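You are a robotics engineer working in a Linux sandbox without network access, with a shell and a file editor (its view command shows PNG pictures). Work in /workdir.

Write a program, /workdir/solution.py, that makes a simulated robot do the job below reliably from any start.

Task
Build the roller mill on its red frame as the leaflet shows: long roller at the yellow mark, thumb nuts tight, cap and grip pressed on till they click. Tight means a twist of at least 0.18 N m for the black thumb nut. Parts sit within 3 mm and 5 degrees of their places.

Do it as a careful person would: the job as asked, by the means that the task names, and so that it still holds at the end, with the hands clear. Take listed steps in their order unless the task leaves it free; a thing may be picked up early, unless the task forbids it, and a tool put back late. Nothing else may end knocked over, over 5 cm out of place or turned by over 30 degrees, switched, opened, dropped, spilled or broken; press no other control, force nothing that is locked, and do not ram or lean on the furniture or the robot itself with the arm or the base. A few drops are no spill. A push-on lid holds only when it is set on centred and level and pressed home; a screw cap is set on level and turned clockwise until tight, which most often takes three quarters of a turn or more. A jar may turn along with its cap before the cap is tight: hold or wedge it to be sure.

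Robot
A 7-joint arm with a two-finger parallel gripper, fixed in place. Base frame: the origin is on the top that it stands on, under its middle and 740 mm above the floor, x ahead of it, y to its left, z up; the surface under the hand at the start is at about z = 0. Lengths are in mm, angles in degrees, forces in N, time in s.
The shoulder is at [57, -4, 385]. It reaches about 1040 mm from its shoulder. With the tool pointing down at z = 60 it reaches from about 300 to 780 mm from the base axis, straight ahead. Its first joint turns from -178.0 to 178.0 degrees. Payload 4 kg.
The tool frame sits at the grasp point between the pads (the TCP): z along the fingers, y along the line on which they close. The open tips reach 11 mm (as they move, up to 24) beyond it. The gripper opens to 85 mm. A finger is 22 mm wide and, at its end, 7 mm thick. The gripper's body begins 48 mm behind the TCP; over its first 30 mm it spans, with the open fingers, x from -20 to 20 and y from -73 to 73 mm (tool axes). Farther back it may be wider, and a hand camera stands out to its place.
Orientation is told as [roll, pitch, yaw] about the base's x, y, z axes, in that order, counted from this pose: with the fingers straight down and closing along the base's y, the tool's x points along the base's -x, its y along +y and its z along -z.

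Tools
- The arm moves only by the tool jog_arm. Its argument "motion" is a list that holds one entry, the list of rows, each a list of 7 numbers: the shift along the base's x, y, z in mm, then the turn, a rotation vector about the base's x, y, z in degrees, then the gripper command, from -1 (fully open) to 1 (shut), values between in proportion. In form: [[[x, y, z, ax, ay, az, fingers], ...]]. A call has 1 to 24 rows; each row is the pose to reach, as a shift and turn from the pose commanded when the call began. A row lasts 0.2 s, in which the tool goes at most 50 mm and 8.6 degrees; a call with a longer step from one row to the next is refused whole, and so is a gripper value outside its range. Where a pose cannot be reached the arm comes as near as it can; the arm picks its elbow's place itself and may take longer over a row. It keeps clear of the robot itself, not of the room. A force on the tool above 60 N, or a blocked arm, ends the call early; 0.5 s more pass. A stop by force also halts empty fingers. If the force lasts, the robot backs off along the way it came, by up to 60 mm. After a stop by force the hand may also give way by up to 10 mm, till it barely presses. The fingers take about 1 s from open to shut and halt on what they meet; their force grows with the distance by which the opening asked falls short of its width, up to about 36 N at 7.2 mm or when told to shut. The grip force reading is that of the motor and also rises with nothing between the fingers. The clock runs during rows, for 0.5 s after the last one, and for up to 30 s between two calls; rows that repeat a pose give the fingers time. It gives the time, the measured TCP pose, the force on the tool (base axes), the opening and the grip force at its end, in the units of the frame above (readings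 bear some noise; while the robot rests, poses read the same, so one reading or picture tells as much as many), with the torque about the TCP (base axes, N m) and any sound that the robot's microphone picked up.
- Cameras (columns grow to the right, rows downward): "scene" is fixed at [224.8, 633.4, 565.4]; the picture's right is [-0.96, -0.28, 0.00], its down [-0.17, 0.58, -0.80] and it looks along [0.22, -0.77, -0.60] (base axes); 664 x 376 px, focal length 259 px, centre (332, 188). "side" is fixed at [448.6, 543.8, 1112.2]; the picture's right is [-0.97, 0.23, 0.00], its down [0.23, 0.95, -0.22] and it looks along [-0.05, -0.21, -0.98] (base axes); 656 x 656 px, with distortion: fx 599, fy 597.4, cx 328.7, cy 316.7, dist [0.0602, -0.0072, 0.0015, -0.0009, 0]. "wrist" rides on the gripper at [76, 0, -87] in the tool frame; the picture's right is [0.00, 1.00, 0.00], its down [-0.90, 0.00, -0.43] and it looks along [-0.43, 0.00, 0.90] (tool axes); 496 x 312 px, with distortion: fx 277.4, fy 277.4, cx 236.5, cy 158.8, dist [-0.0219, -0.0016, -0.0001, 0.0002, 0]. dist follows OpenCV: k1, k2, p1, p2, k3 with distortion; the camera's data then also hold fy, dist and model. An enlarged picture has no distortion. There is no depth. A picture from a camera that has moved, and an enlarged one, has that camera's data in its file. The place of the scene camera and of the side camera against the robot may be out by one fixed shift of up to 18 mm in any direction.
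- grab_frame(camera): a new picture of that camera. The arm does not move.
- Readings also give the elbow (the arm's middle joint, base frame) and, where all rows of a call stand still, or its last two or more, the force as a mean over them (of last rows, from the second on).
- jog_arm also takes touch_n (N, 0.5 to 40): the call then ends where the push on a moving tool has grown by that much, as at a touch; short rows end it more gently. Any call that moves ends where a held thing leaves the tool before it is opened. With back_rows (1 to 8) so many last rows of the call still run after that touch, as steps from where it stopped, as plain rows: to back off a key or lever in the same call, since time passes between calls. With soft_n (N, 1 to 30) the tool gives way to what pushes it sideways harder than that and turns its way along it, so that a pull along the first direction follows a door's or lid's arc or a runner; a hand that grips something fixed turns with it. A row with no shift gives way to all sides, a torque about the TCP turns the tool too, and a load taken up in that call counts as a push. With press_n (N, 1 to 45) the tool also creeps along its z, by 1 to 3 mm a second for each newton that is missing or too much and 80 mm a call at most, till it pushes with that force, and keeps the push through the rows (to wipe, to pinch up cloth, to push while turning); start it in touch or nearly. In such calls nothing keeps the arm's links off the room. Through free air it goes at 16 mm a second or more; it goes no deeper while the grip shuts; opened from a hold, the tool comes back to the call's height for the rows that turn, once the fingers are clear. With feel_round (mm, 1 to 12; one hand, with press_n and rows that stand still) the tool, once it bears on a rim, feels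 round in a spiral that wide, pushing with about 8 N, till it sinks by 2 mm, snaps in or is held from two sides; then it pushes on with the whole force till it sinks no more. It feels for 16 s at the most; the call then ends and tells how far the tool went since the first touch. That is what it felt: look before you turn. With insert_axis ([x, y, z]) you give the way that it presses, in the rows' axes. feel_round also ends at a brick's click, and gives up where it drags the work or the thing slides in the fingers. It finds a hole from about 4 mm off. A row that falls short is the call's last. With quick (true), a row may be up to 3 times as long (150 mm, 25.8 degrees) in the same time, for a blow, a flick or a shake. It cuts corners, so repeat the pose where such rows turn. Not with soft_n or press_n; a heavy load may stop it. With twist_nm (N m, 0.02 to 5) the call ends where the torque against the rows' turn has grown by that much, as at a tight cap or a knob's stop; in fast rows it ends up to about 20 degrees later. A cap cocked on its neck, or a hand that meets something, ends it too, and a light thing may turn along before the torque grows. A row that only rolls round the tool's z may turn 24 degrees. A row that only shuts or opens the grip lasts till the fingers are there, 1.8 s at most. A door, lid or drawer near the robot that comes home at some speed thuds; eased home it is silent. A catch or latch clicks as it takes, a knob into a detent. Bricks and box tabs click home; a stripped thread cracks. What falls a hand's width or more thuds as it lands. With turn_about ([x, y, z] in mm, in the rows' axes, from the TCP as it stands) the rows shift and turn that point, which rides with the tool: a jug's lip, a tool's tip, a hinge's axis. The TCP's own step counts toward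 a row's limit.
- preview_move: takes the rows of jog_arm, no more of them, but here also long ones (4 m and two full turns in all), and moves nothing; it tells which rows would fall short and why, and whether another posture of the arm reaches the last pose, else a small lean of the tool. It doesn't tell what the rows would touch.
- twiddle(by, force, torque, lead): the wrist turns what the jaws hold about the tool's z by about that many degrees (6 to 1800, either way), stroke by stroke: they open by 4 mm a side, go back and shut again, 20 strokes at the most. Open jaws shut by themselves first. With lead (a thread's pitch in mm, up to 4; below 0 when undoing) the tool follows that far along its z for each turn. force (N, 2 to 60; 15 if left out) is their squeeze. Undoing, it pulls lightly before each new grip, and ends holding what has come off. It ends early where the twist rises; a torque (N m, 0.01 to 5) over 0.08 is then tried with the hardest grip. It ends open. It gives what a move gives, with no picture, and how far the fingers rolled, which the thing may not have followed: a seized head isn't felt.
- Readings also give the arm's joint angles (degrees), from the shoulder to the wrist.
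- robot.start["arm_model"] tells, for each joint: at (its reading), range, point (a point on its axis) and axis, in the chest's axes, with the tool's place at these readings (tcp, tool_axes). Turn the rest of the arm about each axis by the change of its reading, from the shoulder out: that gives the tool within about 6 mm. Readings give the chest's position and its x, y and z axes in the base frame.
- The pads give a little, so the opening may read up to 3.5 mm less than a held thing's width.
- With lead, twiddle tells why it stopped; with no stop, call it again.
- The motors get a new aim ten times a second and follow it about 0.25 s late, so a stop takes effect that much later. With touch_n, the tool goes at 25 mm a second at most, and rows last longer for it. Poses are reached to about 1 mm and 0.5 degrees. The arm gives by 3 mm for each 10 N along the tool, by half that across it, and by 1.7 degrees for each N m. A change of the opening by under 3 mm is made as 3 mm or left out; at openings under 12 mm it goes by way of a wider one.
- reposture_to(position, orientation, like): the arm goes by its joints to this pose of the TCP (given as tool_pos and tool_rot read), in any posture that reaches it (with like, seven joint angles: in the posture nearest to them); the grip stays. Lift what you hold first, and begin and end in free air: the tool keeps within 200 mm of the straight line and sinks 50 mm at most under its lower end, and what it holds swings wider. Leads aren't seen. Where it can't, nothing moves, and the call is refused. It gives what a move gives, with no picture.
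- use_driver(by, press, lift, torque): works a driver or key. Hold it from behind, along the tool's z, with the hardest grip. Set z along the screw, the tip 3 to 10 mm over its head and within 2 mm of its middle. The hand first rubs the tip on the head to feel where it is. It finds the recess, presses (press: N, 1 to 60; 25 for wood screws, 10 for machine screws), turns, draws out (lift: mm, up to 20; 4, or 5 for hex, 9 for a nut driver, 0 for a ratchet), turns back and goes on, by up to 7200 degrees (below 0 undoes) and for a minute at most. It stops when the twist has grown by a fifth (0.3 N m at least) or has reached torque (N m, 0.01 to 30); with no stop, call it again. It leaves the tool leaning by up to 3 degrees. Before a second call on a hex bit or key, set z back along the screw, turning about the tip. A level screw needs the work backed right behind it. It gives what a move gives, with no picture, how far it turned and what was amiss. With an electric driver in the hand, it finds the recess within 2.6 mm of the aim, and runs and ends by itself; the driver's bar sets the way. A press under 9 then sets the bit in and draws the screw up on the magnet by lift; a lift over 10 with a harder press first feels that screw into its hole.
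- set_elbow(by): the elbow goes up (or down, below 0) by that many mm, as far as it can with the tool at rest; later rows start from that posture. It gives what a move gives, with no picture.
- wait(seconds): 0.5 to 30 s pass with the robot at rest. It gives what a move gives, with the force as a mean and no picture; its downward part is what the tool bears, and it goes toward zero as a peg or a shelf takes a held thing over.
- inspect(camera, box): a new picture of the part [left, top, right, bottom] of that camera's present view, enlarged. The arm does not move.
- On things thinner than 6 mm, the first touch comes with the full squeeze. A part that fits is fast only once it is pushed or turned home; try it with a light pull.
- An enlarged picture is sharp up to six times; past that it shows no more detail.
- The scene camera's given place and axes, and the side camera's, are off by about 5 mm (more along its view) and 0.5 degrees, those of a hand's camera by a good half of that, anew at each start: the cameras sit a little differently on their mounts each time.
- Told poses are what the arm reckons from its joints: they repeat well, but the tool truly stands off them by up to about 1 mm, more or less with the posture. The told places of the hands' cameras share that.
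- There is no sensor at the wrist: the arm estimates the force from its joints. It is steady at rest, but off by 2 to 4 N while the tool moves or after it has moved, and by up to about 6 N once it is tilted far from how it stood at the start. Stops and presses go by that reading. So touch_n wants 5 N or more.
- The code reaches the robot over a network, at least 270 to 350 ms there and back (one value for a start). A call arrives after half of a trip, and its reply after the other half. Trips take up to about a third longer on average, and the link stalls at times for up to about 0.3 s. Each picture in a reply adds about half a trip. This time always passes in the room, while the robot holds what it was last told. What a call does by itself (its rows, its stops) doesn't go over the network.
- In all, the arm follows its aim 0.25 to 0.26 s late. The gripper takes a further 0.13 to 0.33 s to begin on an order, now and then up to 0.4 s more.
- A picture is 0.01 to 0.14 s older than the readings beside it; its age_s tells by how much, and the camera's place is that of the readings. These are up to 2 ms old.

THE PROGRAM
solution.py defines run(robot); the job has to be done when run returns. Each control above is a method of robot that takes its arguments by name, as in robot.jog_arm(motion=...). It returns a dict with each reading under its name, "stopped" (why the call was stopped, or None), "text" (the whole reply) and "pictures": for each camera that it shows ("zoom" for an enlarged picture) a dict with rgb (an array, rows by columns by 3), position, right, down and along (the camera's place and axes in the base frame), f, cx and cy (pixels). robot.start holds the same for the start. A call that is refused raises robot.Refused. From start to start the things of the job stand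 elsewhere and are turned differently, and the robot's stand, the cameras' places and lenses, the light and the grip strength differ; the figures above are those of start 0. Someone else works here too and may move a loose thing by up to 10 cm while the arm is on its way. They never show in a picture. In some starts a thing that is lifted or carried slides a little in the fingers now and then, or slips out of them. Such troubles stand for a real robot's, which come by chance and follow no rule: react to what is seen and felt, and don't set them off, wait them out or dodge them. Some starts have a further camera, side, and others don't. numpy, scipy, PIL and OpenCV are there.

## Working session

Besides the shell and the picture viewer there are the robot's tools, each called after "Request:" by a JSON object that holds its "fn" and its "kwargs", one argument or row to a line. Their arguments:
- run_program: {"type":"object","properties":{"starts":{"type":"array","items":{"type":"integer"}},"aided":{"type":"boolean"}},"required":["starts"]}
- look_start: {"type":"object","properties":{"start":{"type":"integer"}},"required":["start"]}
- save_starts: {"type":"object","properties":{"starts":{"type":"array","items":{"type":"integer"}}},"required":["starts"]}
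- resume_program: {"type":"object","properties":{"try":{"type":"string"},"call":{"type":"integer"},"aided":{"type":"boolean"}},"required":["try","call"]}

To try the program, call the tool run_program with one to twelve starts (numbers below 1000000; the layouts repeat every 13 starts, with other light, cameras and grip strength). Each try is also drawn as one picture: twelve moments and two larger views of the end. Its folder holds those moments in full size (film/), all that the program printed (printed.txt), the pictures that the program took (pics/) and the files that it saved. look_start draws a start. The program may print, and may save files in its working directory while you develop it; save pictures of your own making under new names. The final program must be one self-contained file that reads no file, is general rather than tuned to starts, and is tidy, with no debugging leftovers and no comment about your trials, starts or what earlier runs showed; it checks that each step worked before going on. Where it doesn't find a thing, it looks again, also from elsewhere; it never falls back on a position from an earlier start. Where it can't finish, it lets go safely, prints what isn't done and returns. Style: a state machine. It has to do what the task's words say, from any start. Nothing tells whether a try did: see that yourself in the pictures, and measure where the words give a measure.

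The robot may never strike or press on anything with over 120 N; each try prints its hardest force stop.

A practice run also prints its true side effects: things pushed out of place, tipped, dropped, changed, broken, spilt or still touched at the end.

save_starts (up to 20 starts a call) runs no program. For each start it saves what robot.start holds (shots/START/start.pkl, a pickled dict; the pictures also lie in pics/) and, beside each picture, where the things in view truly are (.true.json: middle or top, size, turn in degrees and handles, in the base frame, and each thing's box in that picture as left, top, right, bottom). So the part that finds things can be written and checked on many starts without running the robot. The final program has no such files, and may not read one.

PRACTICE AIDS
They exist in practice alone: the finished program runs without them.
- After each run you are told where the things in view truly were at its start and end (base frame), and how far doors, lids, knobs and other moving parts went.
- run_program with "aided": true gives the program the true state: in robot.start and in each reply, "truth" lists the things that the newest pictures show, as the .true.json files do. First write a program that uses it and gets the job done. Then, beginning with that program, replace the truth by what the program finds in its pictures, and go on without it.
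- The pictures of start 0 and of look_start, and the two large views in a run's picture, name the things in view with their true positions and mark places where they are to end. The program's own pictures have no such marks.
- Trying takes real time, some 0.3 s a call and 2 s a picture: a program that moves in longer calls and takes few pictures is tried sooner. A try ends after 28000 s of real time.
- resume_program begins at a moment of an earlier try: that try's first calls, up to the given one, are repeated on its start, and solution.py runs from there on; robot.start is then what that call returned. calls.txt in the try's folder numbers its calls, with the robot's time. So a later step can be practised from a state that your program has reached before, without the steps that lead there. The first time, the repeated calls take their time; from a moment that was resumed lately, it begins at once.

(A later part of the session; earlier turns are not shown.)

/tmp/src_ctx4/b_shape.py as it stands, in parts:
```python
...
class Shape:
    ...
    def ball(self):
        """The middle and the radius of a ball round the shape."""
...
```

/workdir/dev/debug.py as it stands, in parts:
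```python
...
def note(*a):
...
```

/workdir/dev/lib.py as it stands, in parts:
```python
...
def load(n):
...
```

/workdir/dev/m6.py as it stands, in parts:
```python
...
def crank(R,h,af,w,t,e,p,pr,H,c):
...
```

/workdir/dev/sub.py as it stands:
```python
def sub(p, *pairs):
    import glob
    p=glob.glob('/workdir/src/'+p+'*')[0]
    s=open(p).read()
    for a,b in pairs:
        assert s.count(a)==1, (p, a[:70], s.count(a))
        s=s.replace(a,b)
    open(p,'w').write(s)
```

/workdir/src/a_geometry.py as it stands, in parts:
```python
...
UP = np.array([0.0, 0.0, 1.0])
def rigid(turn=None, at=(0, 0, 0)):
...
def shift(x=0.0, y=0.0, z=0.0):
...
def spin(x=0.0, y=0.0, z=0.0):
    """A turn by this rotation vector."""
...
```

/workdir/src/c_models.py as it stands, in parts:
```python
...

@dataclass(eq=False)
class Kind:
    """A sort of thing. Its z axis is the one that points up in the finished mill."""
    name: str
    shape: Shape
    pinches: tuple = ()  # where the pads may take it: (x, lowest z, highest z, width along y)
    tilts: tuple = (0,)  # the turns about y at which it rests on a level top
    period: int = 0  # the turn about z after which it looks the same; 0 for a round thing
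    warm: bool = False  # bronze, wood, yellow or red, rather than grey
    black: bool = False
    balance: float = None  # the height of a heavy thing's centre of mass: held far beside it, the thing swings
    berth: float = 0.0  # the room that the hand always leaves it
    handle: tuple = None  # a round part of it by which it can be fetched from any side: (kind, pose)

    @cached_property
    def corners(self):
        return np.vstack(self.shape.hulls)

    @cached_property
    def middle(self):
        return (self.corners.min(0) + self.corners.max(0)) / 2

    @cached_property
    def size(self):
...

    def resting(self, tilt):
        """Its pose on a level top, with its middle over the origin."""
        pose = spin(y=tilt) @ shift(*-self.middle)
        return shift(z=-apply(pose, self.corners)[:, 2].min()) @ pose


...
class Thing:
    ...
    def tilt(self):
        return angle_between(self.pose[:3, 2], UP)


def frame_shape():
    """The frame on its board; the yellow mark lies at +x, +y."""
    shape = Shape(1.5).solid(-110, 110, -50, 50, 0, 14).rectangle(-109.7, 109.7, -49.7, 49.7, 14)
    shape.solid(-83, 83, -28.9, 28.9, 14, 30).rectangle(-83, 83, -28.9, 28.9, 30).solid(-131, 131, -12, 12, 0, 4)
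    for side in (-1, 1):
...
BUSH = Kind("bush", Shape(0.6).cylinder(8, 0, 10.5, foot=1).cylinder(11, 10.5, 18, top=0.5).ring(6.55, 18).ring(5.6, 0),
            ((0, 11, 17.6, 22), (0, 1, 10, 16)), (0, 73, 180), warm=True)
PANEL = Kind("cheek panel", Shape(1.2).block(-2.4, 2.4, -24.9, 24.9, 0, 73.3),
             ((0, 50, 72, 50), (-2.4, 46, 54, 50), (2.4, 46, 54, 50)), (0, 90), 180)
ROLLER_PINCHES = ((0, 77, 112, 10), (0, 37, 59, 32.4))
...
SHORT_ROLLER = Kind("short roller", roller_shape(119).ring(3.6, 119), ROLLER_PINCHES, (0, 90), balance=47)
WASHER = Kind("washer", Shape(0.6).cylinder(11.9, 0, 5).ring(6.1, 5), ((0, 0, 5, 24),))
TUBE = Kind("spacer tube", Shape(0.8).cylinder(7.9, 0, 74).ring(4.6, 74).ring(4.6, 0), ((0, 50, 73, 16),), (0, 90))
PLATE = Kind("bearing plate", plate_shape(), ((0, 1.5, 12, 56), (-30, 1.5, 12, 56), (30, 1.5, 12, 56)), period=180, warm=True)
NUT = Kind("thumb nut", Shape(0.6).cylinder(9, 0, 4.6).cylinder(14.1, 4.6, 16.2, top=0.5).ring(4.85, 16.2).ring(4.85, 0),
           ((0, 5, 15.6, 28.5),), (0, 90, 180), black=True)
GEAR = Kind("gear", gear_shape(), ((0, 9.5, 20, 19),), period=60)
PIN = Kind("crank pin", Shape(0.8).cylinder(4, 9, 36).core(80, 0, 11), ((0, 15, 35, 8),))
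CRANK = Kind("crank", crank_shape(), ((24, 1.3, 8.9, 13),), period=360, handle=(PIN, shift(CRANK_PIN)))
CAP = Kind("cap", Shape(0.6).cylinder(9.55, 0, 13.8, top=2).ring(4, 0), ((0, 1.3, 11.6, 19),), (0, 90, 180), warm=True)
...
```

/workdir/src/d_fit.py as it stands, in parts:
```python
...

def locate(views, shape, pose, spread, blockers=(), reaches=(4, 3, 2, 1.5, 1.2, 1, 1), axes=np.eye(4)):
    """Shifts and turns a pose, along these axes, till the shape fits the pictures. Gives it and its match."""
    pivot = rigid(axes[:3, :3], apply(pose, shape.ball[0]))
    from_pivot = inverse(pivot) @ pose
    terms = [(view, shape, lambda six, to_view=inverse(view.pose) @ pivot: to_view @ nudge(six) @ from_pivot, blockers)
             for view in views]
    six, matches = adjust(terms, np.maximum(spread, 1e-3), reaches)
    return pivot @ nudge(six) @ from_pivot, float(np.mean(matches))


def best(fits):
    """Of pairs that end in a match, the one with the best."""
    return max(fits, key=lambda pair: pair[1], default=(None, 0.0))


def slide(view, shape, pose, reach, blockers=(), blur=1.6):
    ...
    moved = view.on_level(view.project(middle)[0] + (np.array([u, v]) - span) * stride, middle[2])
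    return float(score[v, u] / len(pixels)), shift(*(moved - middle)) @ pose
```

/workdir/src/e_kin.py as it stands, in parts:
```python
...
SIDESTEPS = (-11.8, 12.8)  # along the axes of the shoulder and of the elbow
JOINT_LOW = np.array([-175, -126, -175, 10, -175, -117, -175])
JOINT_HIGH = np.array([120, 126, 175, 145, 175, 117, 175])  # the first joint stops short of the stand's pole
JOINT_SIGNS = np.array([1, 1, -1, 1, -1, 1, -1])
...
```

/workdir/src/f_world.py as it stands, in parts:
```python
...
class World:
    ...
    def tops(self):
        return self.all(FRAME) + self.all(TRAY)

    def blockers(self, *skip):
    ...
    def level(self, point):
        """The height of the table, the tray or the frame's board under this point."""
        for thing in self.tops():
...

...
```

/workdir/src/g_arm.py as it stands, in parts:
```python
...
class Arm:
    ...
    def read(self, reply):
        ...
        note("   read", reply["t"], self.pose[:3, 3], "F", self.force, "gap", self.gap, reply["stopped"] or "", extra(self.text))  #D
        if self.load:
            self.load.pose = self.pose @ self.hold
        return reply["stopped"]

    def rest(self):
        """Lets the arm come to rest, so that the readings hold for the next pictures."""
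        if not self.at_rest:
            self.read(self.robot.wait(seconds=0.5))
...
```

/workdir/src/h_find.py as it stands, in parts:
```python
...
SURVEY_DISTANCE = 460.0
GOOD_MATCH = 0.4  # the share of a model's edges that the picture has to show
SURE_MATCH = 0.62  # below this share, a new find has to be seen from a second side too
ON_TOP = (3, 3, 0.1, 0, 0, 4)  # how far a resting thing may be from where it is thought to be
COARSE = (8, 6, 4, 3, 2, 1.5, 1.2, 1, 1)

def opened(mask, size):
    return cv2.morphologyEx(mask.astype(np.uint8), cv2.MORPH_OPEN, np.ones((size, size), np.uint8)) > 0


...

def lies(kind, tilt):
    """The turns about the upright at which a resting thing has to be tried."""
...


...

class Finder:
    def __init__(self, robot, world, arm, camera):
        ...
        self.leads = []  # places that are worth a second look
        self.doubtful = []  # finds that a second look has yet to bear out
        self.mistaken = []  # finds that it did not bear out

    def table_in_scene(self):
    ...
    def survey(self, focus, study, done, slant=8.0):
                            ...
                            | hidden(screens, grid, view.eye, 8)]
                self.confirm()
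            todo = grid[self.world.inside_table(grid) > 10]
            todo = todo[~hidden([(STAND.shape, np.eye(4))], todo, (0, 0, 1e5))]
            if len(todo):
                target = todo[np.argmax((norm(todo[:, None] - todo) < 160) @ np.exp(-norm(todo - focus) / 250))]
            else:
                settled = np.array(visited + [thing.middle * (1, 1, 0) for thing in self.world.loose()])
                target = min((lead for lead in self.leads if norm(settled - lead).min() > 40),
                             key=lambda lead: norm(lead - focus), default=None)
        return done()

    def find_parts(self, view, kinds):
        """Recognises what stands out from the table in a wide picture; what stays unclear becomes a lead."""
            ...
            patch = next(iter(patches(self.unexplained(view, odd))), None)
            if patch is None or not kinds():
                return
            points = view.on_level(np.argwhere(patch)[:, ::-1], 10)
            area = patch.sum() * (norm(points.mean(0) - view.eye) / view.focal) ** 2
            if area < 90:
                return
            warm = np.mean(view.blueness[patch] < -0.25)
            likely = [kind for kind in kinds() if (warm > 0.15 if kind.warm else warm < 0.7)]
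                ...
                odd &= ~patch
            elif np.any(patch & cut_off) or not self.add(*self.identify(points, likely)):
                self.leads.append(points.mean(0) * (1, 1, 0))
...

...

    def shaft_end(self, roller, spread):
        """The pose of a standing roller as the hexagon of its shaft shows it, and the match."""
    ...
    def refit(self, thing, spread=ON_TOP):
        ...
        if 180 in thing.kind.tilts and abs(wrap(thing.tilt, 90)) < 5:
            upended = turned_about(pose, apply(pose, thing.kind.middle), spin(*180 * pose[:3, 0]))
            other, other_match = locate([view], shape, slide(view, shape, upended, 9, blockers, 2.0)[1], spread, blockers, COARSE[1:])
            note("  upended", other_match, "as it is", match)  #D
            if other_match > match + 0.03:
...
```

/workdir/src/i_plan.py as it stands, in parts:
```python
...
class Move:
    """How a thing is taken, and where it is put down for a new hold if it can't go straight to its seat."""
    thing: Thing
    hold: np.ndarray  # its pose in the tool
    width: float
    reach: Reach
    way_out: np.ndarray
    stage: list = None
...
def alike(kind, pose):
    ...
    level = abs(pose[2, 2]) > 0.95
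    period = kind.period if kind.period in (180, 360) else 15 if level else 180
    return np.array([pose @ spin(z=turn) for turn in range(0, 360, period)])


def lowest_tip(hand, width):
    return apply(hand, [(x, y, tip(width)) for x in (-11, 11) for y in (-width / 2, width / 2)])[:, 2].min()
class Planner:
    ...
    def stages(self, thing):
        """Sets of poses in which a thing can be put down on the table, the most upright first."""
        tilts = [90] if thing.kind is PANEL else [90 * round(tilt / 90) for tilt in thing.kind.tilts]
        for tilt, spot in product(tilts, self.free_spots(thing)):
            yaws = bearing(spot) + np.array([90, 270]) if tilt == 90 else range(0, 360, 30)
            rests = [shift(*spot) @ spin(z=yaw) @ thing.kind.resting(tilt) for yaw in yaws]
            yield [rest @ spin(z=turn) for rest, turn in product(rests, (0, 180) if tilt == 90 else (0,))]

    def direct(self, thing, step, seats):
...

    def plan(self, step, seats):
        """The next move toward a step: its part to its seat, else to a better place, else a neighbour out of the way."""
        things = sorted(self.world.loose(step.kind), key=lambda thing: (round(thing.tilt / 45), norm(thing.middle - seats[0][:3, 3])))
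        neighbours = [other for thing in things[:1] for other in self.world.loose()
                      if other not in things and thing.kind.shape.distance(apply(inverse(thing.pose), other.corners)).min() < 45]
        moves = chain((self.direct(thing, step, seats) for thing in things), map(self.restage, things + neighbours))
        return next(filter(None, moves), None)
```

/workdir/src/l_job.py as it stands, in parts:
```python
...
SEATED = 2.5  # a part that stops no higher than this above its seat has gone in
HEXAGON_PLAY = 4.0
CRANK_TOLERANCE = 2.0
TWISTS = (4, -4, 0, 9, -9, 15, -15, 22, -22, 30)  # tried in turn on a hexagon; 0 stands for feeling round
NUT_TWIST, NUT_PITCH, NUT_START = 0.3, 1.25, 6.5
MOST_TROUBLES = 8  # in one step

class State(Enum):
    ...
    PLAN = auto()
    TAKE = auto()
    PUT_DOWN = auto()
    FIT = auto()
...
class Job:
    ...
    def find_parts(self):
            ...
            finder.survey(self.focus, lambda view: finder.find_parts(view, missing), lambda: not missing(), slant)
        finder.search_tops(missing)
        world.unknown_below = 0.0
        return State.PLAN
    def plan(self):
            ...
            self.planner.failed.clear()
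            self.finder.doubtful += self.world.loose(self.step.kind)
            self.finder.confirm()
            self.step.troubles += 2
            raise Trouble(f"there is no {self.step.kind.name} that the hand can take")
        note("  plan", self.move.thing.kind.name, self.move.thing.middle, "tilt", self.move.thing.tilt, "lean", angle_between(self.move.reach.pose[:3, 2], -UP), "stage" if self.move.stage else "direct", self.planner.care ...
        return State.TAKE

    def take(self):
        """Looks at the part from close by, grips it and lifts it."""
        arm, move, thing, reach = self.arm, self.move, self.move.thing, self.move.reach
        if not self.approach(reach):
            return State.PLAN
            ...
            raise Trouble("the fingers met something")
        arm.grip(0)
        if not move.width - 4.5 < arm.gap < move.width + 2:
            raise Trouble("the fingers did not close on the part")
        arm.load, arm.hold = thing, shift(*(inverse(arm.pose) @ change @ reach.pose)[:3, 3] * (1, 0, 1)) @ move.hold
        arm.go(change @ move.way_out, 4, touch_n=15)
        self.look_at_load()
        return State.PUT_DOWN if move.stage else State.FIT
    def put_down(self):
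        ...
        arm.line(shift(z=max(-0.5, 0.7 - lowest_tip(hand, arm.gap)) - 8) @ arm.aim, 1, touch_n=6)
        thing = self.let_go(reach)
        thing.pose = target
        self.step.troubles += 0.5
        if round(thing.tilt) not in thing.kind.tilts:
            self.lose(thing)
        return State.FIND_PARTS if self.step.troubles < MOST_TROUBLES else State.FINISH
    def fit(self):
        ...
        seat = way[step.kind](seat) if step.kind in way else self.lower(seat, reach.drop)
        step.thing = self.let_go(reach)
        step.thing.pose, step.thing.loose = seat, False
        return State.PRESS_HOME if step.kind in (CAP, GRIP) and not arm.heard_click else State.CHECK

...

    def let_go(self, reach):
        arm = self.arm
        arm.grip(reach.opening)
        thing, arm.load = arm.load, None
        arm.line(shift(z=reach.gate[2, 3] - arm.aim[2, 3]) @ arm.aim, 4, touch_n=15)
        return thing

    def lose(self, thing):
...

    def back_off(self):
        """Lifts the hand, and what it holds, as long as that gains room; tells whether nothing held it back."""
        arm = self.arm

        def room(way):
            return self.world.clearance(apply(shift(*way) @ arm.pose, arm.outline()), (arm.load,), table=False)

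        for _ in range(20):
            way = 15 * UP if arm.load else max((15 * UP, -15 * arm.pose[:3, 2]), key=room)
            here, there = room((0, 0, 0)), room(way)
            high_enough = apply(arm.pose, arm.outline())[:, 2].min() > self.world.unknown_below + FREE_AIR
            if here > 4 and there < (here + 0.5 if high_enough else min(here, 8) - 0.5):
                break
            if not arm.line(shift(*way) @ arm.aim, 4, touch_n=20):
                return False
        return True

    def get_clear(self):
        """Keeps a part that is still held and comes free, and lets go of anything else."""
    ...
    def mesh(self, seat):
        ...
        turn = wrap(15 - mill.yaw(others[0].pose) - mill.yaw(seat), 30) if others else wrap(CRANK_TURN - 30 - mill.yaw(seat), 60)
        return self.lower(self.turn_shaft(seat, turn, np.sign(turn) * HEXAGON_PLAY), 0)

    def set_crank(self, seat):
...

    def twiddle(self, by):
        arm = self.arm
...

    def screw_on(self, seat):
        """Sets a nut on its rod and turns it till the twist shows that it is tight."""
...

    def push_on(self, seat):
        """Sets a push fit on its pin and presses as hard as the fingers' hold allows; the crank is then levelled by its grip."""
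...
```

```bash
cd /workdir; export OMP_NUM_THREADS=1; cp -r src /tmp/src_ctx7_a; python - <<'E'
exec(open('dev/sub.py').read())
# ---- models
sub('c_', ('''    tilts: tuple = (0,)  # the turns about y at which it rests on a level top
    period''','''    tilts: tuple = (0,)  # the turns about y at which it rests on a level top
    period'''),
('''    warm: bool = False ''','''    rolls: tuple = ()  # the turns about x at which it rests too
    put_at: tuple = (0, 90)  # the tilts at which it may be let go on the table
    reversible: bool = False  # either end may point up
    warm: bool = False '''),
('''    def resting(self, tilt):
        """Its pose on a level top, with its middle over the origin."""
        pose = spin(y=tilt) @ shift(*-self.middle)
        return shift(z=-apply(pose, self.corners)[:, 2].min()) @ pose
''','''    @cached_property
    def rests(self):
        return [self.resting(spin(y=tilt)) for tilt in self.tilts] + [self.resting(spin(x=roll)) for roll in self.rolls]

    def resting(self, turn):
        """Its pose at this turn on a level top, with its middle over the origin."""
        pose = turn @ shift(*-self.middle)
        return shift(z=-apply(pose, self.corners)[:, 2].min()) @ pose
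'''),
('''        return angle_between(self.pose[:3, 2], UP)

''','''        return angle_between(self.pose[:3, 2], UP)

    @property
    def upended(self):
        return turned_about(self.pose, self.middle, spin(*180 * self.pose[:3, 1]))

'''),
("(0, 73, 180), warm=True)","(0, 73, 90, 180), warm=True)"),
("(2.4, 46, 54, 50)), (0, 90), 180)","(2.4, 46, 54, 50)), (0, 90), 180, put_at=(90,), reversible=True)"),
("((0, 0, 5, 24),))","((0, 0, 5, 24),), put_at=(0,), reversible=True)"),
("((0, 50, 73, 16),), (0, 90))","((0, 50, 73, 16),), (0, 90),\n            reversible=True)"),
("(30, 1.5, 12, 56)), period=180, warm=True)","(30, 1.5, 12, 56)), period=180,\n             rolls=(90,), put_at=(0,), reversible=True, warm=True)"),
('''((0, 9.5, 20, 19),), period=60)''','''((0, 9.5, 20, 19), (0, 0.5, 7.5, 39)), (0, 90, 130, 180), 60, put_at=(0, 60))'''),
('''((24, 1.3, 8.9, 13),), period=360, handle=(PIN, shift(CRANK_PIN)))''','''((24, 1.3, 8.9, 13),), (0, 161), 360, rolls=(90, -90), put_at=(0, 45),
             handle=(PIN, shift(CRANK_PIN)))'''))
sub('e_', ("JOINT_LOW = np.array([-175,","JOINT_LOW = np.array([-115,"),
 ("  # the first joint stops short of the stand's pole","  # the first joint stops short of the stand's pole"))
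# ---- fitting
sub('d_', ('''def locate(views, shape, pose, spread, blockers=(), reaches=(4, 3, 2, 1.5, 1.2, 1, 1), axes=np.eye(4)):
    """Shifts and turns a pose, along these axes, till the shape fits the pictures. Gives it and its match."""
    pivot = rigid(axes[:3, :3], apply(pose, shape.ball[0]))
    from_pivot = inverse(pivot) @ pose
    terms = [(view, shape, lambda six, to_view=inverse(view.pose) @ pivot: to_view @ nudge(six) @ from_pivot, blockers)
             for view in views]
    six, matches = adjust(terms, np.maximum(spread, 1e-3), reaches)
    return pivot @ nudge(six) @ from_pivot, float(np.mean(matches))
''','''def locate(views, shape, pose, spread, blockers=(), reaches=(4, 3, 2, 1.5, 1.2, 1, 1), axes=np.eye(4)):
    """Shifts and turns a pose, along these axes, till the shape fits the pictures. Gives it and its match.

    A spread of nine values also lets the later pictures be shifted against the first.
    """
    pivot = rigid(axes[:3, :3], apply(pose, shape.ball[0]))
    from_pivot = inverse(pivot) @ pose

    def placer(view):
        to_view, later = inverse(view.pose) @ pivot, view is not views[0]
        return lambda values: to_view @ shift(*values[6:] * later) @ nudge(values[:6]) @ from_pivot

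    values, matches = adjust([(view, shape, placer(view), blockers) for view in views], np.maximum(spread, 1e-3), reaches)
    return pivot @ nudge(values[:6]) @ from_pivot, float(np.mean(matches))
'''),
('''    return float(score[v, u] / len(pixels)), shift(*(moved - middle)) @ pose
''','''    return float(score[v, u] / len(pixels)), shift(*(moved - middle)) @ pose


def triangulate(views, shape, pose, reaches, blockers):
    """Shifts a pose to where the rays meet on which two pictures show the shape. Gives the score and the pose."""
    slid = [slide(view, shape, pose, reach, blockers, 2.0) for view, reach in zip(views, reaches)]
    rays = [unit(apply(there, shape.ball[0]) - view.eye) for view, (_, there) in zip(views, slid)]
    across = [np.eye(3) - np.outer(ray, ray) for ray in rays]
    middle = np.linalg.lstsq(sum(across), sum(each @ view.eye for each, view in zip(across, views)), rcond=None)[0]
    return sum(score for score, _ in slid), shift(*middle - apply(pose, shape.ball[0])) @ pose
'''))
E
cat > /tmp/new_find.py <<'E'
exec(open('dev/sub.py').read())
s=open('src/h_find.py').read()
a=s.index('def lies('); b=s.index('class Finder:')
s=s[:a]+'''def lies(kind, rest):
    """The turns about the upright at which a resting thing has to be tried."""
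    period = kind.period if abs(rest[2, 2]) > 0.99 else 360
    return steps(0, period, np.clip(420 / norm(kind.size), 3, 14))[:-1] if period else [0]


def in_sight(view, world):
    """The pixels in which a loose thing may show."""
    return ~view.covered(world.blockers() + view.hand, 0) | view.covered([(top.kind.shape, top.pose) for top in world.tops()], 0)


def likeness(view, free, thing):
    """How well the colours of the free pixels within a thing's outline suit it, from 0 to 1."""
    kind, mask = thing.kind, silhouette(view, thing.kind.shape, thing.pose)
    inner = view.blueness[mask & free]
    if len(inner) <= 0.45 * mask.sum() or not view.covers(view.project(thing.corners), -5).all():
        return 0.0
    coloured = np.mean(inner < -0.2) if kind.warm else np.mean(inner > -0.3)
    if kind.black:
        coloured *= np.mean(view.rgb[mask & free][:, 2] < 0.85 * np.median(view.rgb[..., 2]))
    solid = 1 if kind in MIRRORS else np.mean(inner < 0.3)
    return min(1, coloured + 0.25) * min(1, solid + 0.25) * (1 if thing.tilt < 150 else 0.92)


def recognise(view, point, reach, kinds, world):
    """The things that may rest within reach (mm) of where a picture shows a point, best first."""
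    blockers, free, pixel, finds = world.blockers(), in_sight(view, world), view.project(point)[0], []
    for kind, rest in [(kind, rest) for kind in kinds for rest in kind.rests]:
        height = apply(rest, kind.middle)[2]
        levels = {world.level(view.on_level(pixel, height + 14) + reach * heading(a)) for a in range(0, 360, 45)}
        slid = []
        for level, yaw in product(levels | {0.0}, lies(kind, rest)):
            pose = shift(*view.on_level(pixel, level + height) - UP * height) @ spin(z=yaw) @ rest
            score, pose = slide(view, kind.shape, pose, reach + 0.25 * norm(kind.size), blur=2.0)
            if world.bears(Thing(kind, pose), level):
                slid.append((score, pose))
        for _, pose in sorted(slid, key=lambda pair: -pair[0])[:3]:
            pose, match = locate([view], kind.shape, pose, (2, 2, 0.5, 0, 0, 6), blockers)
            finds.append(Find(Thing(kind, pose), match * likeness(view, free, Thing(kind, pose)), view))
    return ranked(finds)


def reconsider(finds, second, world):
    """What the finds at one place turn out to be with a picture from a second side; the thing may lean or lie on something."""
    blockers, free = world.blockers(), in_sight(second, world)

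    def fitted(find, pose, spread, bonus):
        pose, match = locate([find.view, second], find.thing.kind.shape, pose, (*spread, 0.7, 0.7, 0.7), blockers, COARSE)
        thing = Thing(find.thing.kind, pose)
        sunk = world.clearance(apply(pose, thing.kind.shape.skin), (), 0, 1, False) < -8 or thing.corners[:, 2].min() < -3
        return Find(thing, 0 if sunk else match * likeness(second, free, thing) + bonus, second)

    resting = ranked(fitted(find, find.thing.pose, ON_TOP, 0) for find in finds)
    if resting[0].score > SURE_MATCH:
        return resting[0]
    leans = [np.eye(4)] + [spin(*lean * heading(a)) for lean, a in product((16, 34), range(0, 360, 45))]
    slid = [(*triangulate((find.view, second), find.thing.kind.shape, turned_about(find.thing.pose, find.thing.middle, lean),
                          (8, 25), blockers), find) for find, lean in product(finds, leans)]
    leaning = [fitted(find, pose, (3, 3, 3, 6, 6, 6), -0.07) for _, pose, find in sorted(slid, key=lambda each: -each[0])[:14]]
    return ranked(resting + leaning)[0]


'''+s[b:]
s=s.replace('''def opened(mask''','''@dataclass
class Find:
    thing: Thing
    score: float
    view: View


def ranked(finds):
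    return sorted(finds, key=lambda find: -find.score)


def opened(mask''',1)
s=s.replace('''GOOD_MATCH = 0.4  # the share of a model's edges that the picture has to show
SURE_MATCH = 0.62  # below this share, a new find has to be seen from a second side too
''','''GOOD_MATCH = 0.4  # the share of a model's edges that the pictures have to show
FAINT_MATCH, SURE_MATCH = 0.2, 0.62  # between these shares, a new find has to be seen from a second side too
''')
s=s.replace('''        self.doubtful = []  # finds that a second look has yet to bear out
        self.mistaken = []  # finds that it did not bear out
''','''        self.doubtful = []  # for each place, the finds that a second look has yet to bear out
        self.mistaken = []  # things that it did not bear out
''')
a=s.index('                self.confirm()\n            todo'); b=s.index('    def find_parts(')
s=s[:a]+'''            todo = grid[self.world.inside_table(grid) > 10]
            todo = todo[~hidden([(STAND.shape, np.eye(4))], todo, (0, 0, 1e5))]
            settled = np.array(visited + [thing.middle * (1, 1, 0) for thing in self.world.loose()])
            target = min((lead for lead in self.leads if norm(settled - lead).min() > 40), key=lambda lead: norm(lead - focus), default=None)
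            if len(todo) and (target is None or norm(target - focus) > 200):
                target = todo[np.argmax((norm(todo[:, None] - todo) < 160) @ np.exp(-norm(todo - focus) / 250))]
        return done()

'''+s[b:]
s=s.replace('''            if patch is None or not kinds():
                return
''','''            if patch is None or not kinds():
                break
''').replace('''            if area < 90:
                return
''','''            if area < 90:
                break
''')
a=s.index('            elif np.any(patch & cut_off)'); b=s.index('    def shaft_end(')
s=s[:a]+'''            elif np.any(patch & cut_off) or not self.consider(self.identify(points, likely)):
                self.leads.append(points.mean(0) * (1, 1, 0))
                odd &= ~patch
        self.confirm(kinds)

    def identify(self, points, kinds):
        """Looks closely at the place of these points; gives the likeliest finds there."""
        finds, reach = [], 0.5 * norm(np.ptp(points, axis=0))
        for small, margin in ((True, 22), (False, 72)):
            sized = [kind for kind in kinds if (kind.size.max() < 50) == small]
            if sized and not (finds and finds[0].score > 0.55):
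                finds = ranked(finds + recognise(self.camera.look(points, margin), points.mean(0), reach, sized, self.world))
        note("  identify", finds[0].view.number if finds else None, points.mean(0), [(f.thing.kind.name, round(f.thing.tilt), round(float(f.score), 2)) for f in finds[:9:2]])  #D
        return [find for find in finds if find.score > FAINT_MATCH and not any(
            other.kind is find.thing.kind and norm(other.middle - find.thing.middle) < 12 for other in self.mistaken)][:5]

    def consider(self, finds):
        """Takes a sure find into the world, and keeps the others for a second look; tells whether there was a sure one."""
        if finds and finds[0].score > SURE_MATCH:
            return self.add(finds[0].thing)
        self.doubtful += [finds] if finds else []
        return False

    def add(self, thing):
        if self.world.holds_something(thing.middle):
            return False
        if thing.kind in SHAFT_ENDS and thing.tilt < 10:
            ends = {kind: self.shaft_end(Thing(kind, thing.pose), (1, 1, 0.5, 0, 0, 6))[1] for kind in SHAFT_ENDS}
            thing.kind = max(ends, key=ends.get)
            note("    ends", list(ends.values()))  #D
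        if thing.kind.reversible and thing.tilt > 90:
            thing.pose = thing.upended
        self.world.things.append(thing)
        note("found", thing.kind.name, thing.middle, thing.tilt)  #D
        return True

    def confirm(self, kinds):
        """Looks at the doubtful finds from a second side, the likeliest first, and takes in those that it bears out."""
        doubtful, self.doubtful = sorted(self.doubtful, key=lambda finds: -finds[0].score), []
        for finds in doubtful:
            finds = [find for find in finds if find.thing.kind in kinds() and not self.world.holds_something(find.thing.middle)]
            place = finds[0].thing.middle if finds else None
            if finds and self.camera.go_see(place, SURVEY_DISTANCE, 25, bearing(place - finds[0].view.eye) + 110):
                second = self.camera.look(finds[0].thing.corners, 28)
                more = recognise(second, place, 15, {find.thing.kind for find in finds}, self.world)[:3]
                find = reconsider(finds + [Find(each.thing, 0, finds[0].view) for each in more], second, self.world)
                note("  second look", finds[0].view.number, second.number, find.thing.kind.name, find.thing.middle, "tilt", find.thing.tilt, "score", find.score, "from", finds[0].score)  #D
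                if find.score < GOOD_MATCH or not self.add(find.thing):
                    self.mistaken += [each.thing for each in finds]

    def search_tops(self, focus, kinds):
        """Looks for parts that rest on the mill or the tray, where no blue lies behind them."""
        for top in sorted(self.world.tops(), key=lambda top: norm((top.middle - focus)[:2])):
            if kinds() and self.camera.go_see(top.pose[:3, 3], SURVEY_DISTANCE, 12):
                low, high = top.kind.shape.blocks[0]
                cells = product(steps(low[0] + 20, high[0] - 20, 60), steps(low[1] + 20, high[1] - 20, 60), [high[2] + 10])
                places = [self.identify(apply(top.pose, np.add(cell, [(-25, -25, 0), (25, 25, 0)])), kinds()) for cell in cells]
                self.doubtful = sorted(filter(None, places), key=lambda finds: -finds[0].score)[:4]
                self.confirm(kinds)

'''+s[b:]
s=s.replace('''            upended = turned_about(pose, apply(pose, thing.kind.middle), spin(*180 * pose[:3, 0]))
            other, other_match = locate([view], shape, slide(view, shape, upended, 9, blockers, 2.0)[1], spread, blockers, COARSE[1:])
''','''            upended = slide(view, shape, Thing(thing.kind, pose).upended, 9, blockers, 2.0)[1]
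            other, other_match = locate([view], shape, upended, spread, blockers, COARSE[1:])
''')
open('src/h_find.py','w').write(s)
E
python /tmp/new_find.py; grep -n "def survey" -A24 src/h_find.py
```

```text
136:    def survey(self, focus, study, done, slant=8.0):
137-        """Looks over the table, from the focus outward, and studies each picture until done() holds."""
138-        grid = np.array([(x, y, 0.0) for x, y in product(range(-870, 900, 30), repeat=2) if np.hypot(x, y) < 920])
139-        target, visited, self.leads, pictures = focus * (1, 1, 0), [], [], 0
140-        while not done() and target is not None and pictures < 20:
141-            visited.append(target)
142-            grid = grid[norm(grid - target) > 45]
143-            if self.camera.go_see(target, SURVEY_DISTANCE, slant):
144-                view, pictures = self.overview(), pictures + 1
145-                study(view)
146-                screens = view.hand + self.world.blockers(*self.world.loose(), *self.world.tops())
147-                grid = grid[~view.covers(view.project(grid), 30) | (norm(grid - view.eye) > 650)
148-                            | hidden(screens, grid, view.eye, 8)]
149-            todo = grid[self.world.inside_table(grid) > 10]
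150-            todo = todo[~hidden([(STAND.shape, np.eye(4))], todo, (0, 0, 1e5))]
151-            settled = np.array(visited + [thing.middle * (1, 1, 0) for thing in self.world.loose()])
152-            target = min((lead for lead in self.leads if norm(settled - lead).min() > 40), key=lambda lead: norm(lead - focus), default=None)
153-            if len(todo) and (target is None or norm(target - focus) > 200):
154-                target = todo[np.argmax((norm(todo[:, None] - todo) < 160) @ np.exp(-norm(todo - focus) / 250))]
155-        return done()
156-
157-    def find_parts(self, view, kinds):
158-        """Recognises what stands out from the table in a wide picture; what stays unclear becomes a lead."""
159-        tensor = view.field(1.0)
160-        edgy = cv2.dilate(np.uint8(tensor[..., 0] + tensor[..., 1] > 5), np.ones((5, 5), np.uint8)) > 0
```

```bash
cd /workdir; export OMP_NUM_THREADS=1; python - <<'E'
exec(open('dev/sub.py').read())
sub('h_', ('''        sunk = world.clearance(apply(pose, thing.kind.shape.skin), (), 0, 1, False) < -8 or thing.corners[:, 2].min() < -3
        return Find(thing, 0 if sunk else match * likeness(second, free, thing) + bonus, second)
''','''        return Find(thing, (match * likeness(second, free, thing) + bonus) * (thing.corners[:, 2].min() > -3), second)
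'''))
sub('f_', ('''        return self.all(FRAME) + self.all(TRAY)
''','''        return [thing for kind in (PLATE, FRAME, TRAY) for thing in self.all(kind) if not thing.loose]
'''),
('"""The height of the table, the tray or the frame\'s board under this point."""','"""The height of the table, the tray or the mill under this point."""'))
sub('i_', ('''    """How a thing is taken, and where it is put down for a new hold if it can't go straight to its seat."""
    thing: Thing
''','''    """How a thing is taken, and where it is put down for a new hold if it can't go straight to its seat.

    Without a hold, the shut fingertips press on it and drag it till they are at way_out.
    """
    thing: Thing
'''),
('''    period = kind.period if kind.period in (180, 360) else 15 if level else 180
    return np.array([pose @ spin(z=turn) for turn in range(0, 360, period)])
''','''    if kind.period in (180, 360):
        return np.array([pose @ spin(z=turn) for turn in range(0, 360, kind.period)])
    return np.array([pose @ spin(z=turn) for turn in (range(0, 360, 15) if level else bearing(pose[2]) + np.array([0, 180]))])
'''),
('''        tilts = [90] if thing.kind is PANEL else [90 * round(tilt / 90) for tilt in thing.kind.tilts]
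        for tilt, spot in product(tilts, self.free_spots(thing)):
            yaws = bearing(spot) + np.array([90, 270]) if tilt == 90 else range(0, 360, 30)
            rests = [shift(*spot) @ spin(z=yaw) @ thing.kind.resting(tilt) for yaw in yaws]
            yield [rest @ spin(z=turn) for rest, turn in product(rests, (0, 180) if tilt == 90 else (0,))]
''','''        for tilt, spot in product(thing.kind.put_at, self.free_spots(thing)):
            yaws = bearing(spot) + np.array([90, 270]) if tilt else range(0, 360, 30)
            rests = [shift(*spot) @ spin(z=yaw) @ thing.kind.resting(spin(y=tilt)) for yaw in yaws]
            yield [rest @ spin(z=turn) for rest, turn in product(rests, (0, 180) if tilt and thing.kind.period < 360 else (0,))]
'''),
('''    def plan(self, step, seats):
        """The next move toward a step: its part to its seat, else to a better place, else a neighbour out of the way."""
''','''    def dragging(self, thing):
        """A move that drags a thing to where it has more room, or None."""
        world, skin = self.world, apply(thing.pose, thing.kind.shape.skin)
        self.taken, self.care = (thing,), CARES[-1]

        def room(way):
            return world.clearance(skin + way, self.taken, 0, 50, False)

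        ways = [heading(a) * far for a, far in product(range(0, 360, 15), (20, 45, 80))]
        ways = [way for way, inside in zip(ways, world.inside_table(thing.middle + ways)) if inside > min(60, norm(way))
                and all(room(way * share + 2 * UP) > min(room(2 * UP), 0) - 1.5 for share in steps(0.1, 1, 0.1))]
        for way in sorted(ways, key=lambda way: norm(way) / 20 - room(way + 12 * UP))[:12]:
            top = thing.middle * (1, 1, 0) + UP * skin[norm((skin - thing.middle)[:, :2]) < 9, 2].max()
            poses = np.array([shift(*top + UP * 11 * abs(heading(lean)[1])) @ hand_turn(bearing(way) + turn, lean) @ shift(z=-tip(0))
                              for lean, turn in product((0, -20, 20, -40, 40), range(0, 360, 45))])
            for pose in poses[self.untried(poses, easiness(poses) + np.arange(len(poses)) / 4)]:
                if all(self.fits(shift(*way * share) @ pose, (0,)) for share in steps(0, 1, 0.2)):
                    gate = self.gate(pose, UP, hand_points(0), 24, (), hand_points(0))
                    joints = None if gate is None else world.posture(gate, pose, shift(*way) @ pose)
                    if joints is not None:
                        return Move(thing, None, 0, Reach(pose, gate, joints, 0), shift(*way) @ pose)
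        return None

    def plan(self, step, seats):
        """The next move toward a step: its part to its seat or to a better place, else a neighbour out of the way, else a drag."""
'''),
('''        moves = chain((self.direct(thing, step, seats) for thing in things), map(self.restage, things + neighbours))
''','''        moves = chain((self.direct(thing, step, seats) for thing in either_way(things)),
                      map(self.restage, either_way(things + neighbours)), map(self.dragging, things))
'''),
('''def lowest_tip(''','''def either_way(things):
    """The things, and a lying one whose ends are alike once more with its other end taken for its top."""
    for thing in things:
        yield thing
        if thing.kind.reversible and thing.tilt > 45:
            thing.pose = thing.upended
            yield thing


def lowest_tip('''))

s=open('src/l_job.py').read()
a=s.index('    def back_off(self):'); b=s.index('    def get_clear(self):')
s=s[:a]+'''    def back_off(self):
        """Draws the hand, and what it holds, up or back to where it has room; tells whether nothing held it back."""
        arm, world, places = self.arm, self.world, []
        for way in (UP,) if arm.load else (UP, -arm.pose[:3, 2]):
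            most = -np.inf
            for far in range(0, 300, 6):
                points = apply(shift(*way * far) @ arm.pose, arm.outline())
                room = world.clearance(points, (arm.load,), table=False)
                if most > 1 and room < min(most, 6) - 1:
                    break
                most = max(most, room)
                places.append((way * far, min(room, points[:, 2].min() - world.unknown_below) - far / 100))
        way = max(places, key=lambda place: place[1])[0]
        return not way.any() or arm.line(shift(*way) @ arm.aim, 4, touch_n=20)

'''+s[b:]
a=s.index('    def screw_on(self, seat):'); b=s.index('    def push_on(self, seat):')
s=s[:a]+'''    def screw(self, seat, way):
        """Turns a nut on (1) or off (-1) till something stops that; gives the turns made and what stopped it."""
        arm, rolled, stopped = self.arm, 0.0, None
        while not stopped and rolled < 2 * 360 * NUT_TURNS:
            reply = self.robot.twiddle(by=way * 1080, force=20, torque=NUT_TWIST * (1 if way > 0 else 2), lead=way * NUT_PITCH)
            stopped, rolled = arm.read(reply), rolled + max(abs(reply["fingers rolled"]), 90)
            arm.aim, arm.opening = arm.pose, arm.gap if way > 0 else 0
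            note("  nut now at", arm.load.pose[:3, 3] - seat[:3, 3], rolled)  #D
            arm.line(shift(*(seat - arm.load.pose)[:3, 3] * (1, 1, 0)) @ arm.aim, 1)
        return rolled / 360, stopped or ""

    def screw_on(self, seat):
        """Sets a nut on its rod and turns it till the twist shows that it is tight."""
        self.lower(seat, NUT_START)
        turns, stopped = self.screw(seat, 1)
        if "torque asked" in stopped and turns > 0.7 * NUT_TURNS:
            return seat
        self.screw(seat, -1)
        raise Trouble("the nut did not run down and tighten")

'''+s[b:]
a=s.index('    def twiddle(self, by):'); b=s.index('    def screw(self, seat, way):')
s=s[:a]+s[b:]
open('src/l_job.py','w').write(s)
sub('l_', ("NUT_TWIST, NUT_PITCH, NUT_START = 0.3, 1.25, 6.5","NUT_TWIST, NUT_PITCH, NUT_START, NUT_TURNS = 0.3, 1.25, 6.5, 6"),
("MOST_TROUBLES = 8 ","MOST_TROUBLES = 12 "),
("    TAKE = auto()\n","    DRAG = auto()\n    TAKE = auto()\n"),
("        finder.search_tops(missing)\n","        finder.search_tops(self.focus, missing)\n"),
('''            self.finder.doubtful += self.world.loose(self.step.kind)
            self.finder.confirm()
''','''            self.finder.mistaken = self.world.loose(self.step.kind)
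            for thing in self.finder.mistaken:
                self.lose(thing)
'''),
('''        return State.TAKE

    def take(self):
        """Looks at the part from close by, grips it and lifts it."""
        arm, move, thing, reach = self.arm, self.move, self.move.thing, self.move.reach
''','''        return State.DRAG if self.move.hold is None else State.TAKE

    def drag(self):
        """Draws a part that the fingers can't get round to where they can."""
        arm, move = self.arm, self.move
        if not self.approach(move.reach):
            return State.PLAN
        self.planner.failed.append(move.reach.pose)
        if arm.line(shift(z=5) @ move.reach.pose, 4, touch_n=10):
            arm.line(shift(z=-4) @ move.reach.pose, 1, touch_n=7)
        arm.line(shift(*(move.way_out - move.reach.pose)[:3, 3] - 0.5 * UP) @ arm.aim, 3.5, touch_n=25)
        arm.line(shift(z=20) @ arm.aim, 4, touch_n=25)
        move.thing.pose = shift(*(arm.pose - move.reach.pose)[:3, 3] * (1, 1, 0)) @ move.thing.pose
        self.lose(move.thing)
        self.back_off()
        self.step.troubles += 1
        return State.FIND_PARTS if self.step.troubles < MOST_TROUBLES else State.FINISH

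    def take(self):
        """Looks at the part from close by, grips it and lifts it."""
        arm, move, thing, reach = self.arm, self.move, self.move.thing, self.move.reach
'''),
('''        thing = self.let_go(reach)
        thing.pose = target
        self.step.troubles += 0.5
        if round(thing.tilt) not in thing.kind.tilts:
''','''        thing = self.let_go(reach, target)
        self.step.troubles += 0.5
        if thing.tilt > 10:
'''),
('''        step.thing = self.let_go(reach)
        step.thing.pose, step.thing.loose = seat, False
''','''        step.thing = self.let_go(reach, seat)
        step.thing.loose = False
'''),
('''        arm.grip(0)
        arm.go(turn @ arm.aim, 1)
        self.let_go(self.move.reach)
        crank.pose, grip.pose = turn @ crank.pose, turn @ grip.pose
''','''        arm.grip(0)
        arm.load, arm.hold = grip, inverse(arm.pose) @ grip.pose
        arm.go(turn @ arm.aim, 1)
        crank.pose = turn @ crank.pose
        self.let_go(self.move.reach, grip.pose)
'''),
('''    def let_go(self, reach):
        arm = self.arm
        arm.grip(reach.opening)
        thing, arm.load = arm.load, None
        arm.line(shift(z=reach.gate[2, 3] - arm.aim[2, 3]) @ arm.aim, 4, touch_n=15)
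        return thing
''','''    def let_go(self, reach, pose):
        """Leaves the load at this pose, and gives it."""
        arm, thing = self.arm, self.arm.load
        arm.grip(reach.opening)
        arm.load, thing.pose = None, pose
        arm.line(shift(z=reach.gate[2, 3] - arm.aim[2, 3]) @ arm.aim, 4, touch_n=15)
        self.back_off()
        return thing
'''),
('''        return self.lower(self.turn_shaft(seat, turn, np.sign(turn) * HEXAGON_PLAY), 0)
''','''        seat, apart_by = self.turn_shaft(seat, turn, np.sign(turn) * HEXAGON_PLAY), np.eye(4)
        if others:
            apart_by = shift(*SHAFT_PLAY * unit((seat - others[0].pose)[:3, 3]))
            self.arm.settle(apart_by @ seat @ shift(z=10.5) @ inverse(self.arm.hold))
        return inverse(apart_by) @ self.lower(apart_by @ seat, 0)
'''),
("HEXAGON_PLAY = 4.0","HEXAGON_PLAY, SHAFT_PLAY = 4.0, 1.0"))
sub('g_', ('''        if self.load:
            self.load.pose = self.pose @ self.hold
        return reply["stopped"]
''','''        if self.load:
            self.load.pose = self.pose @ self.hold
        if "left the tool" in (reply["stopped"] or ""):
            self.aim = self.pose
            raise Trouble("the part slipped out of the fingers")
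        return reply["stopped"]
'''))
E
grep -n "fingers rolled\|fingers_rolled" -r runs/029_start14/calls.txt | head -3; grep -n "def review" -A26 src/l_job.py | tail -14
```

```text
227-            raise Trouble("the crank could not be turned to its place")
228-        turn = turned_about(np.eye(4), pose[:3, 3], spin(z=-mill.crank_error(pose)))
229-        arm.go(self.move.reach.pose, 4, touch_n=10)
230-        arm.grip(0)
231-        arm.load, arm.hold = grip, inverse(arm.pose) @ grip.pose
232-        arm.go(turn @ arm.aim, 1)
233-        crank.pose = turn @ crank.pose
234-        self.let_go(self.move.reach, grip.pose)
235-        self.step.troubles += 2
236-        return State.REVIEW if self.step.troubles < MOST_TROUBLES else State.FINISH
237-
238-    def recover(self):
239-        """Gets the hand clear after a trouble, and goes on from what is still known."""
240-        self.get_clear()
```

```bash
cd /workdir && ls src dev && wc -l src/* && cat build.sh
```

```text
dev:
debug.py
fix8.pkl
fix8b.pkl
lay.py
lg
lib.py
m1.py
m10.py
m11.py
m12.py
m13.py
m2.py
m3.py
m4.py
m5.py
m6.py
m7.py
m8.py
m9.py
meas.py
mont.py
ov.py
ov2.py
p1.py
p2.py
p3.py
q1.py
q2.py
q3.py
q4.py
q5.py
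res.py
s1.py
show.py
sub.py
t1.py
t2.py
t3.py
t4.py
t5.py
x0.py
x1.py
x2.py
x3.py
x4.py
x5.py
y1.py
y2.py
y3.py
y4.py
y5.py
y6.py
y7.py

src:
a_geometry.py
b_shape.py
c_models.py
d_fit.py
e_kin.py
f_world.py
g_arm.py
h_find.py
i_plan.py
j_steps.py
k_mill.py
l_job.py
   104 src/a_geometry.py
   136 src/b_shape.py
   202 src/c_models.py
   191 src/d_fit.py
    56 src/e_kin.py
   106 src/f_world.py
   243 src/g_arm.py
   384 src/h_find.py
   273 src/i_plan.py
    38 src/j_steps.py
   105 src/k_mill.py
   421 src/l_job.py
  2259 total
#!/bin/bash
# build.sh [final | extra.py ...]
cd /workdir
if [ "$1" = final ]; then cat src/[a-z]_*.py | grep -v '#D$' > solution.py
else cat src/a_*.py dev/debug.py src/[b-z]_*.py "$@" > solution.py; fi
python -m py_compile solution.py && wc -l solution.py
```

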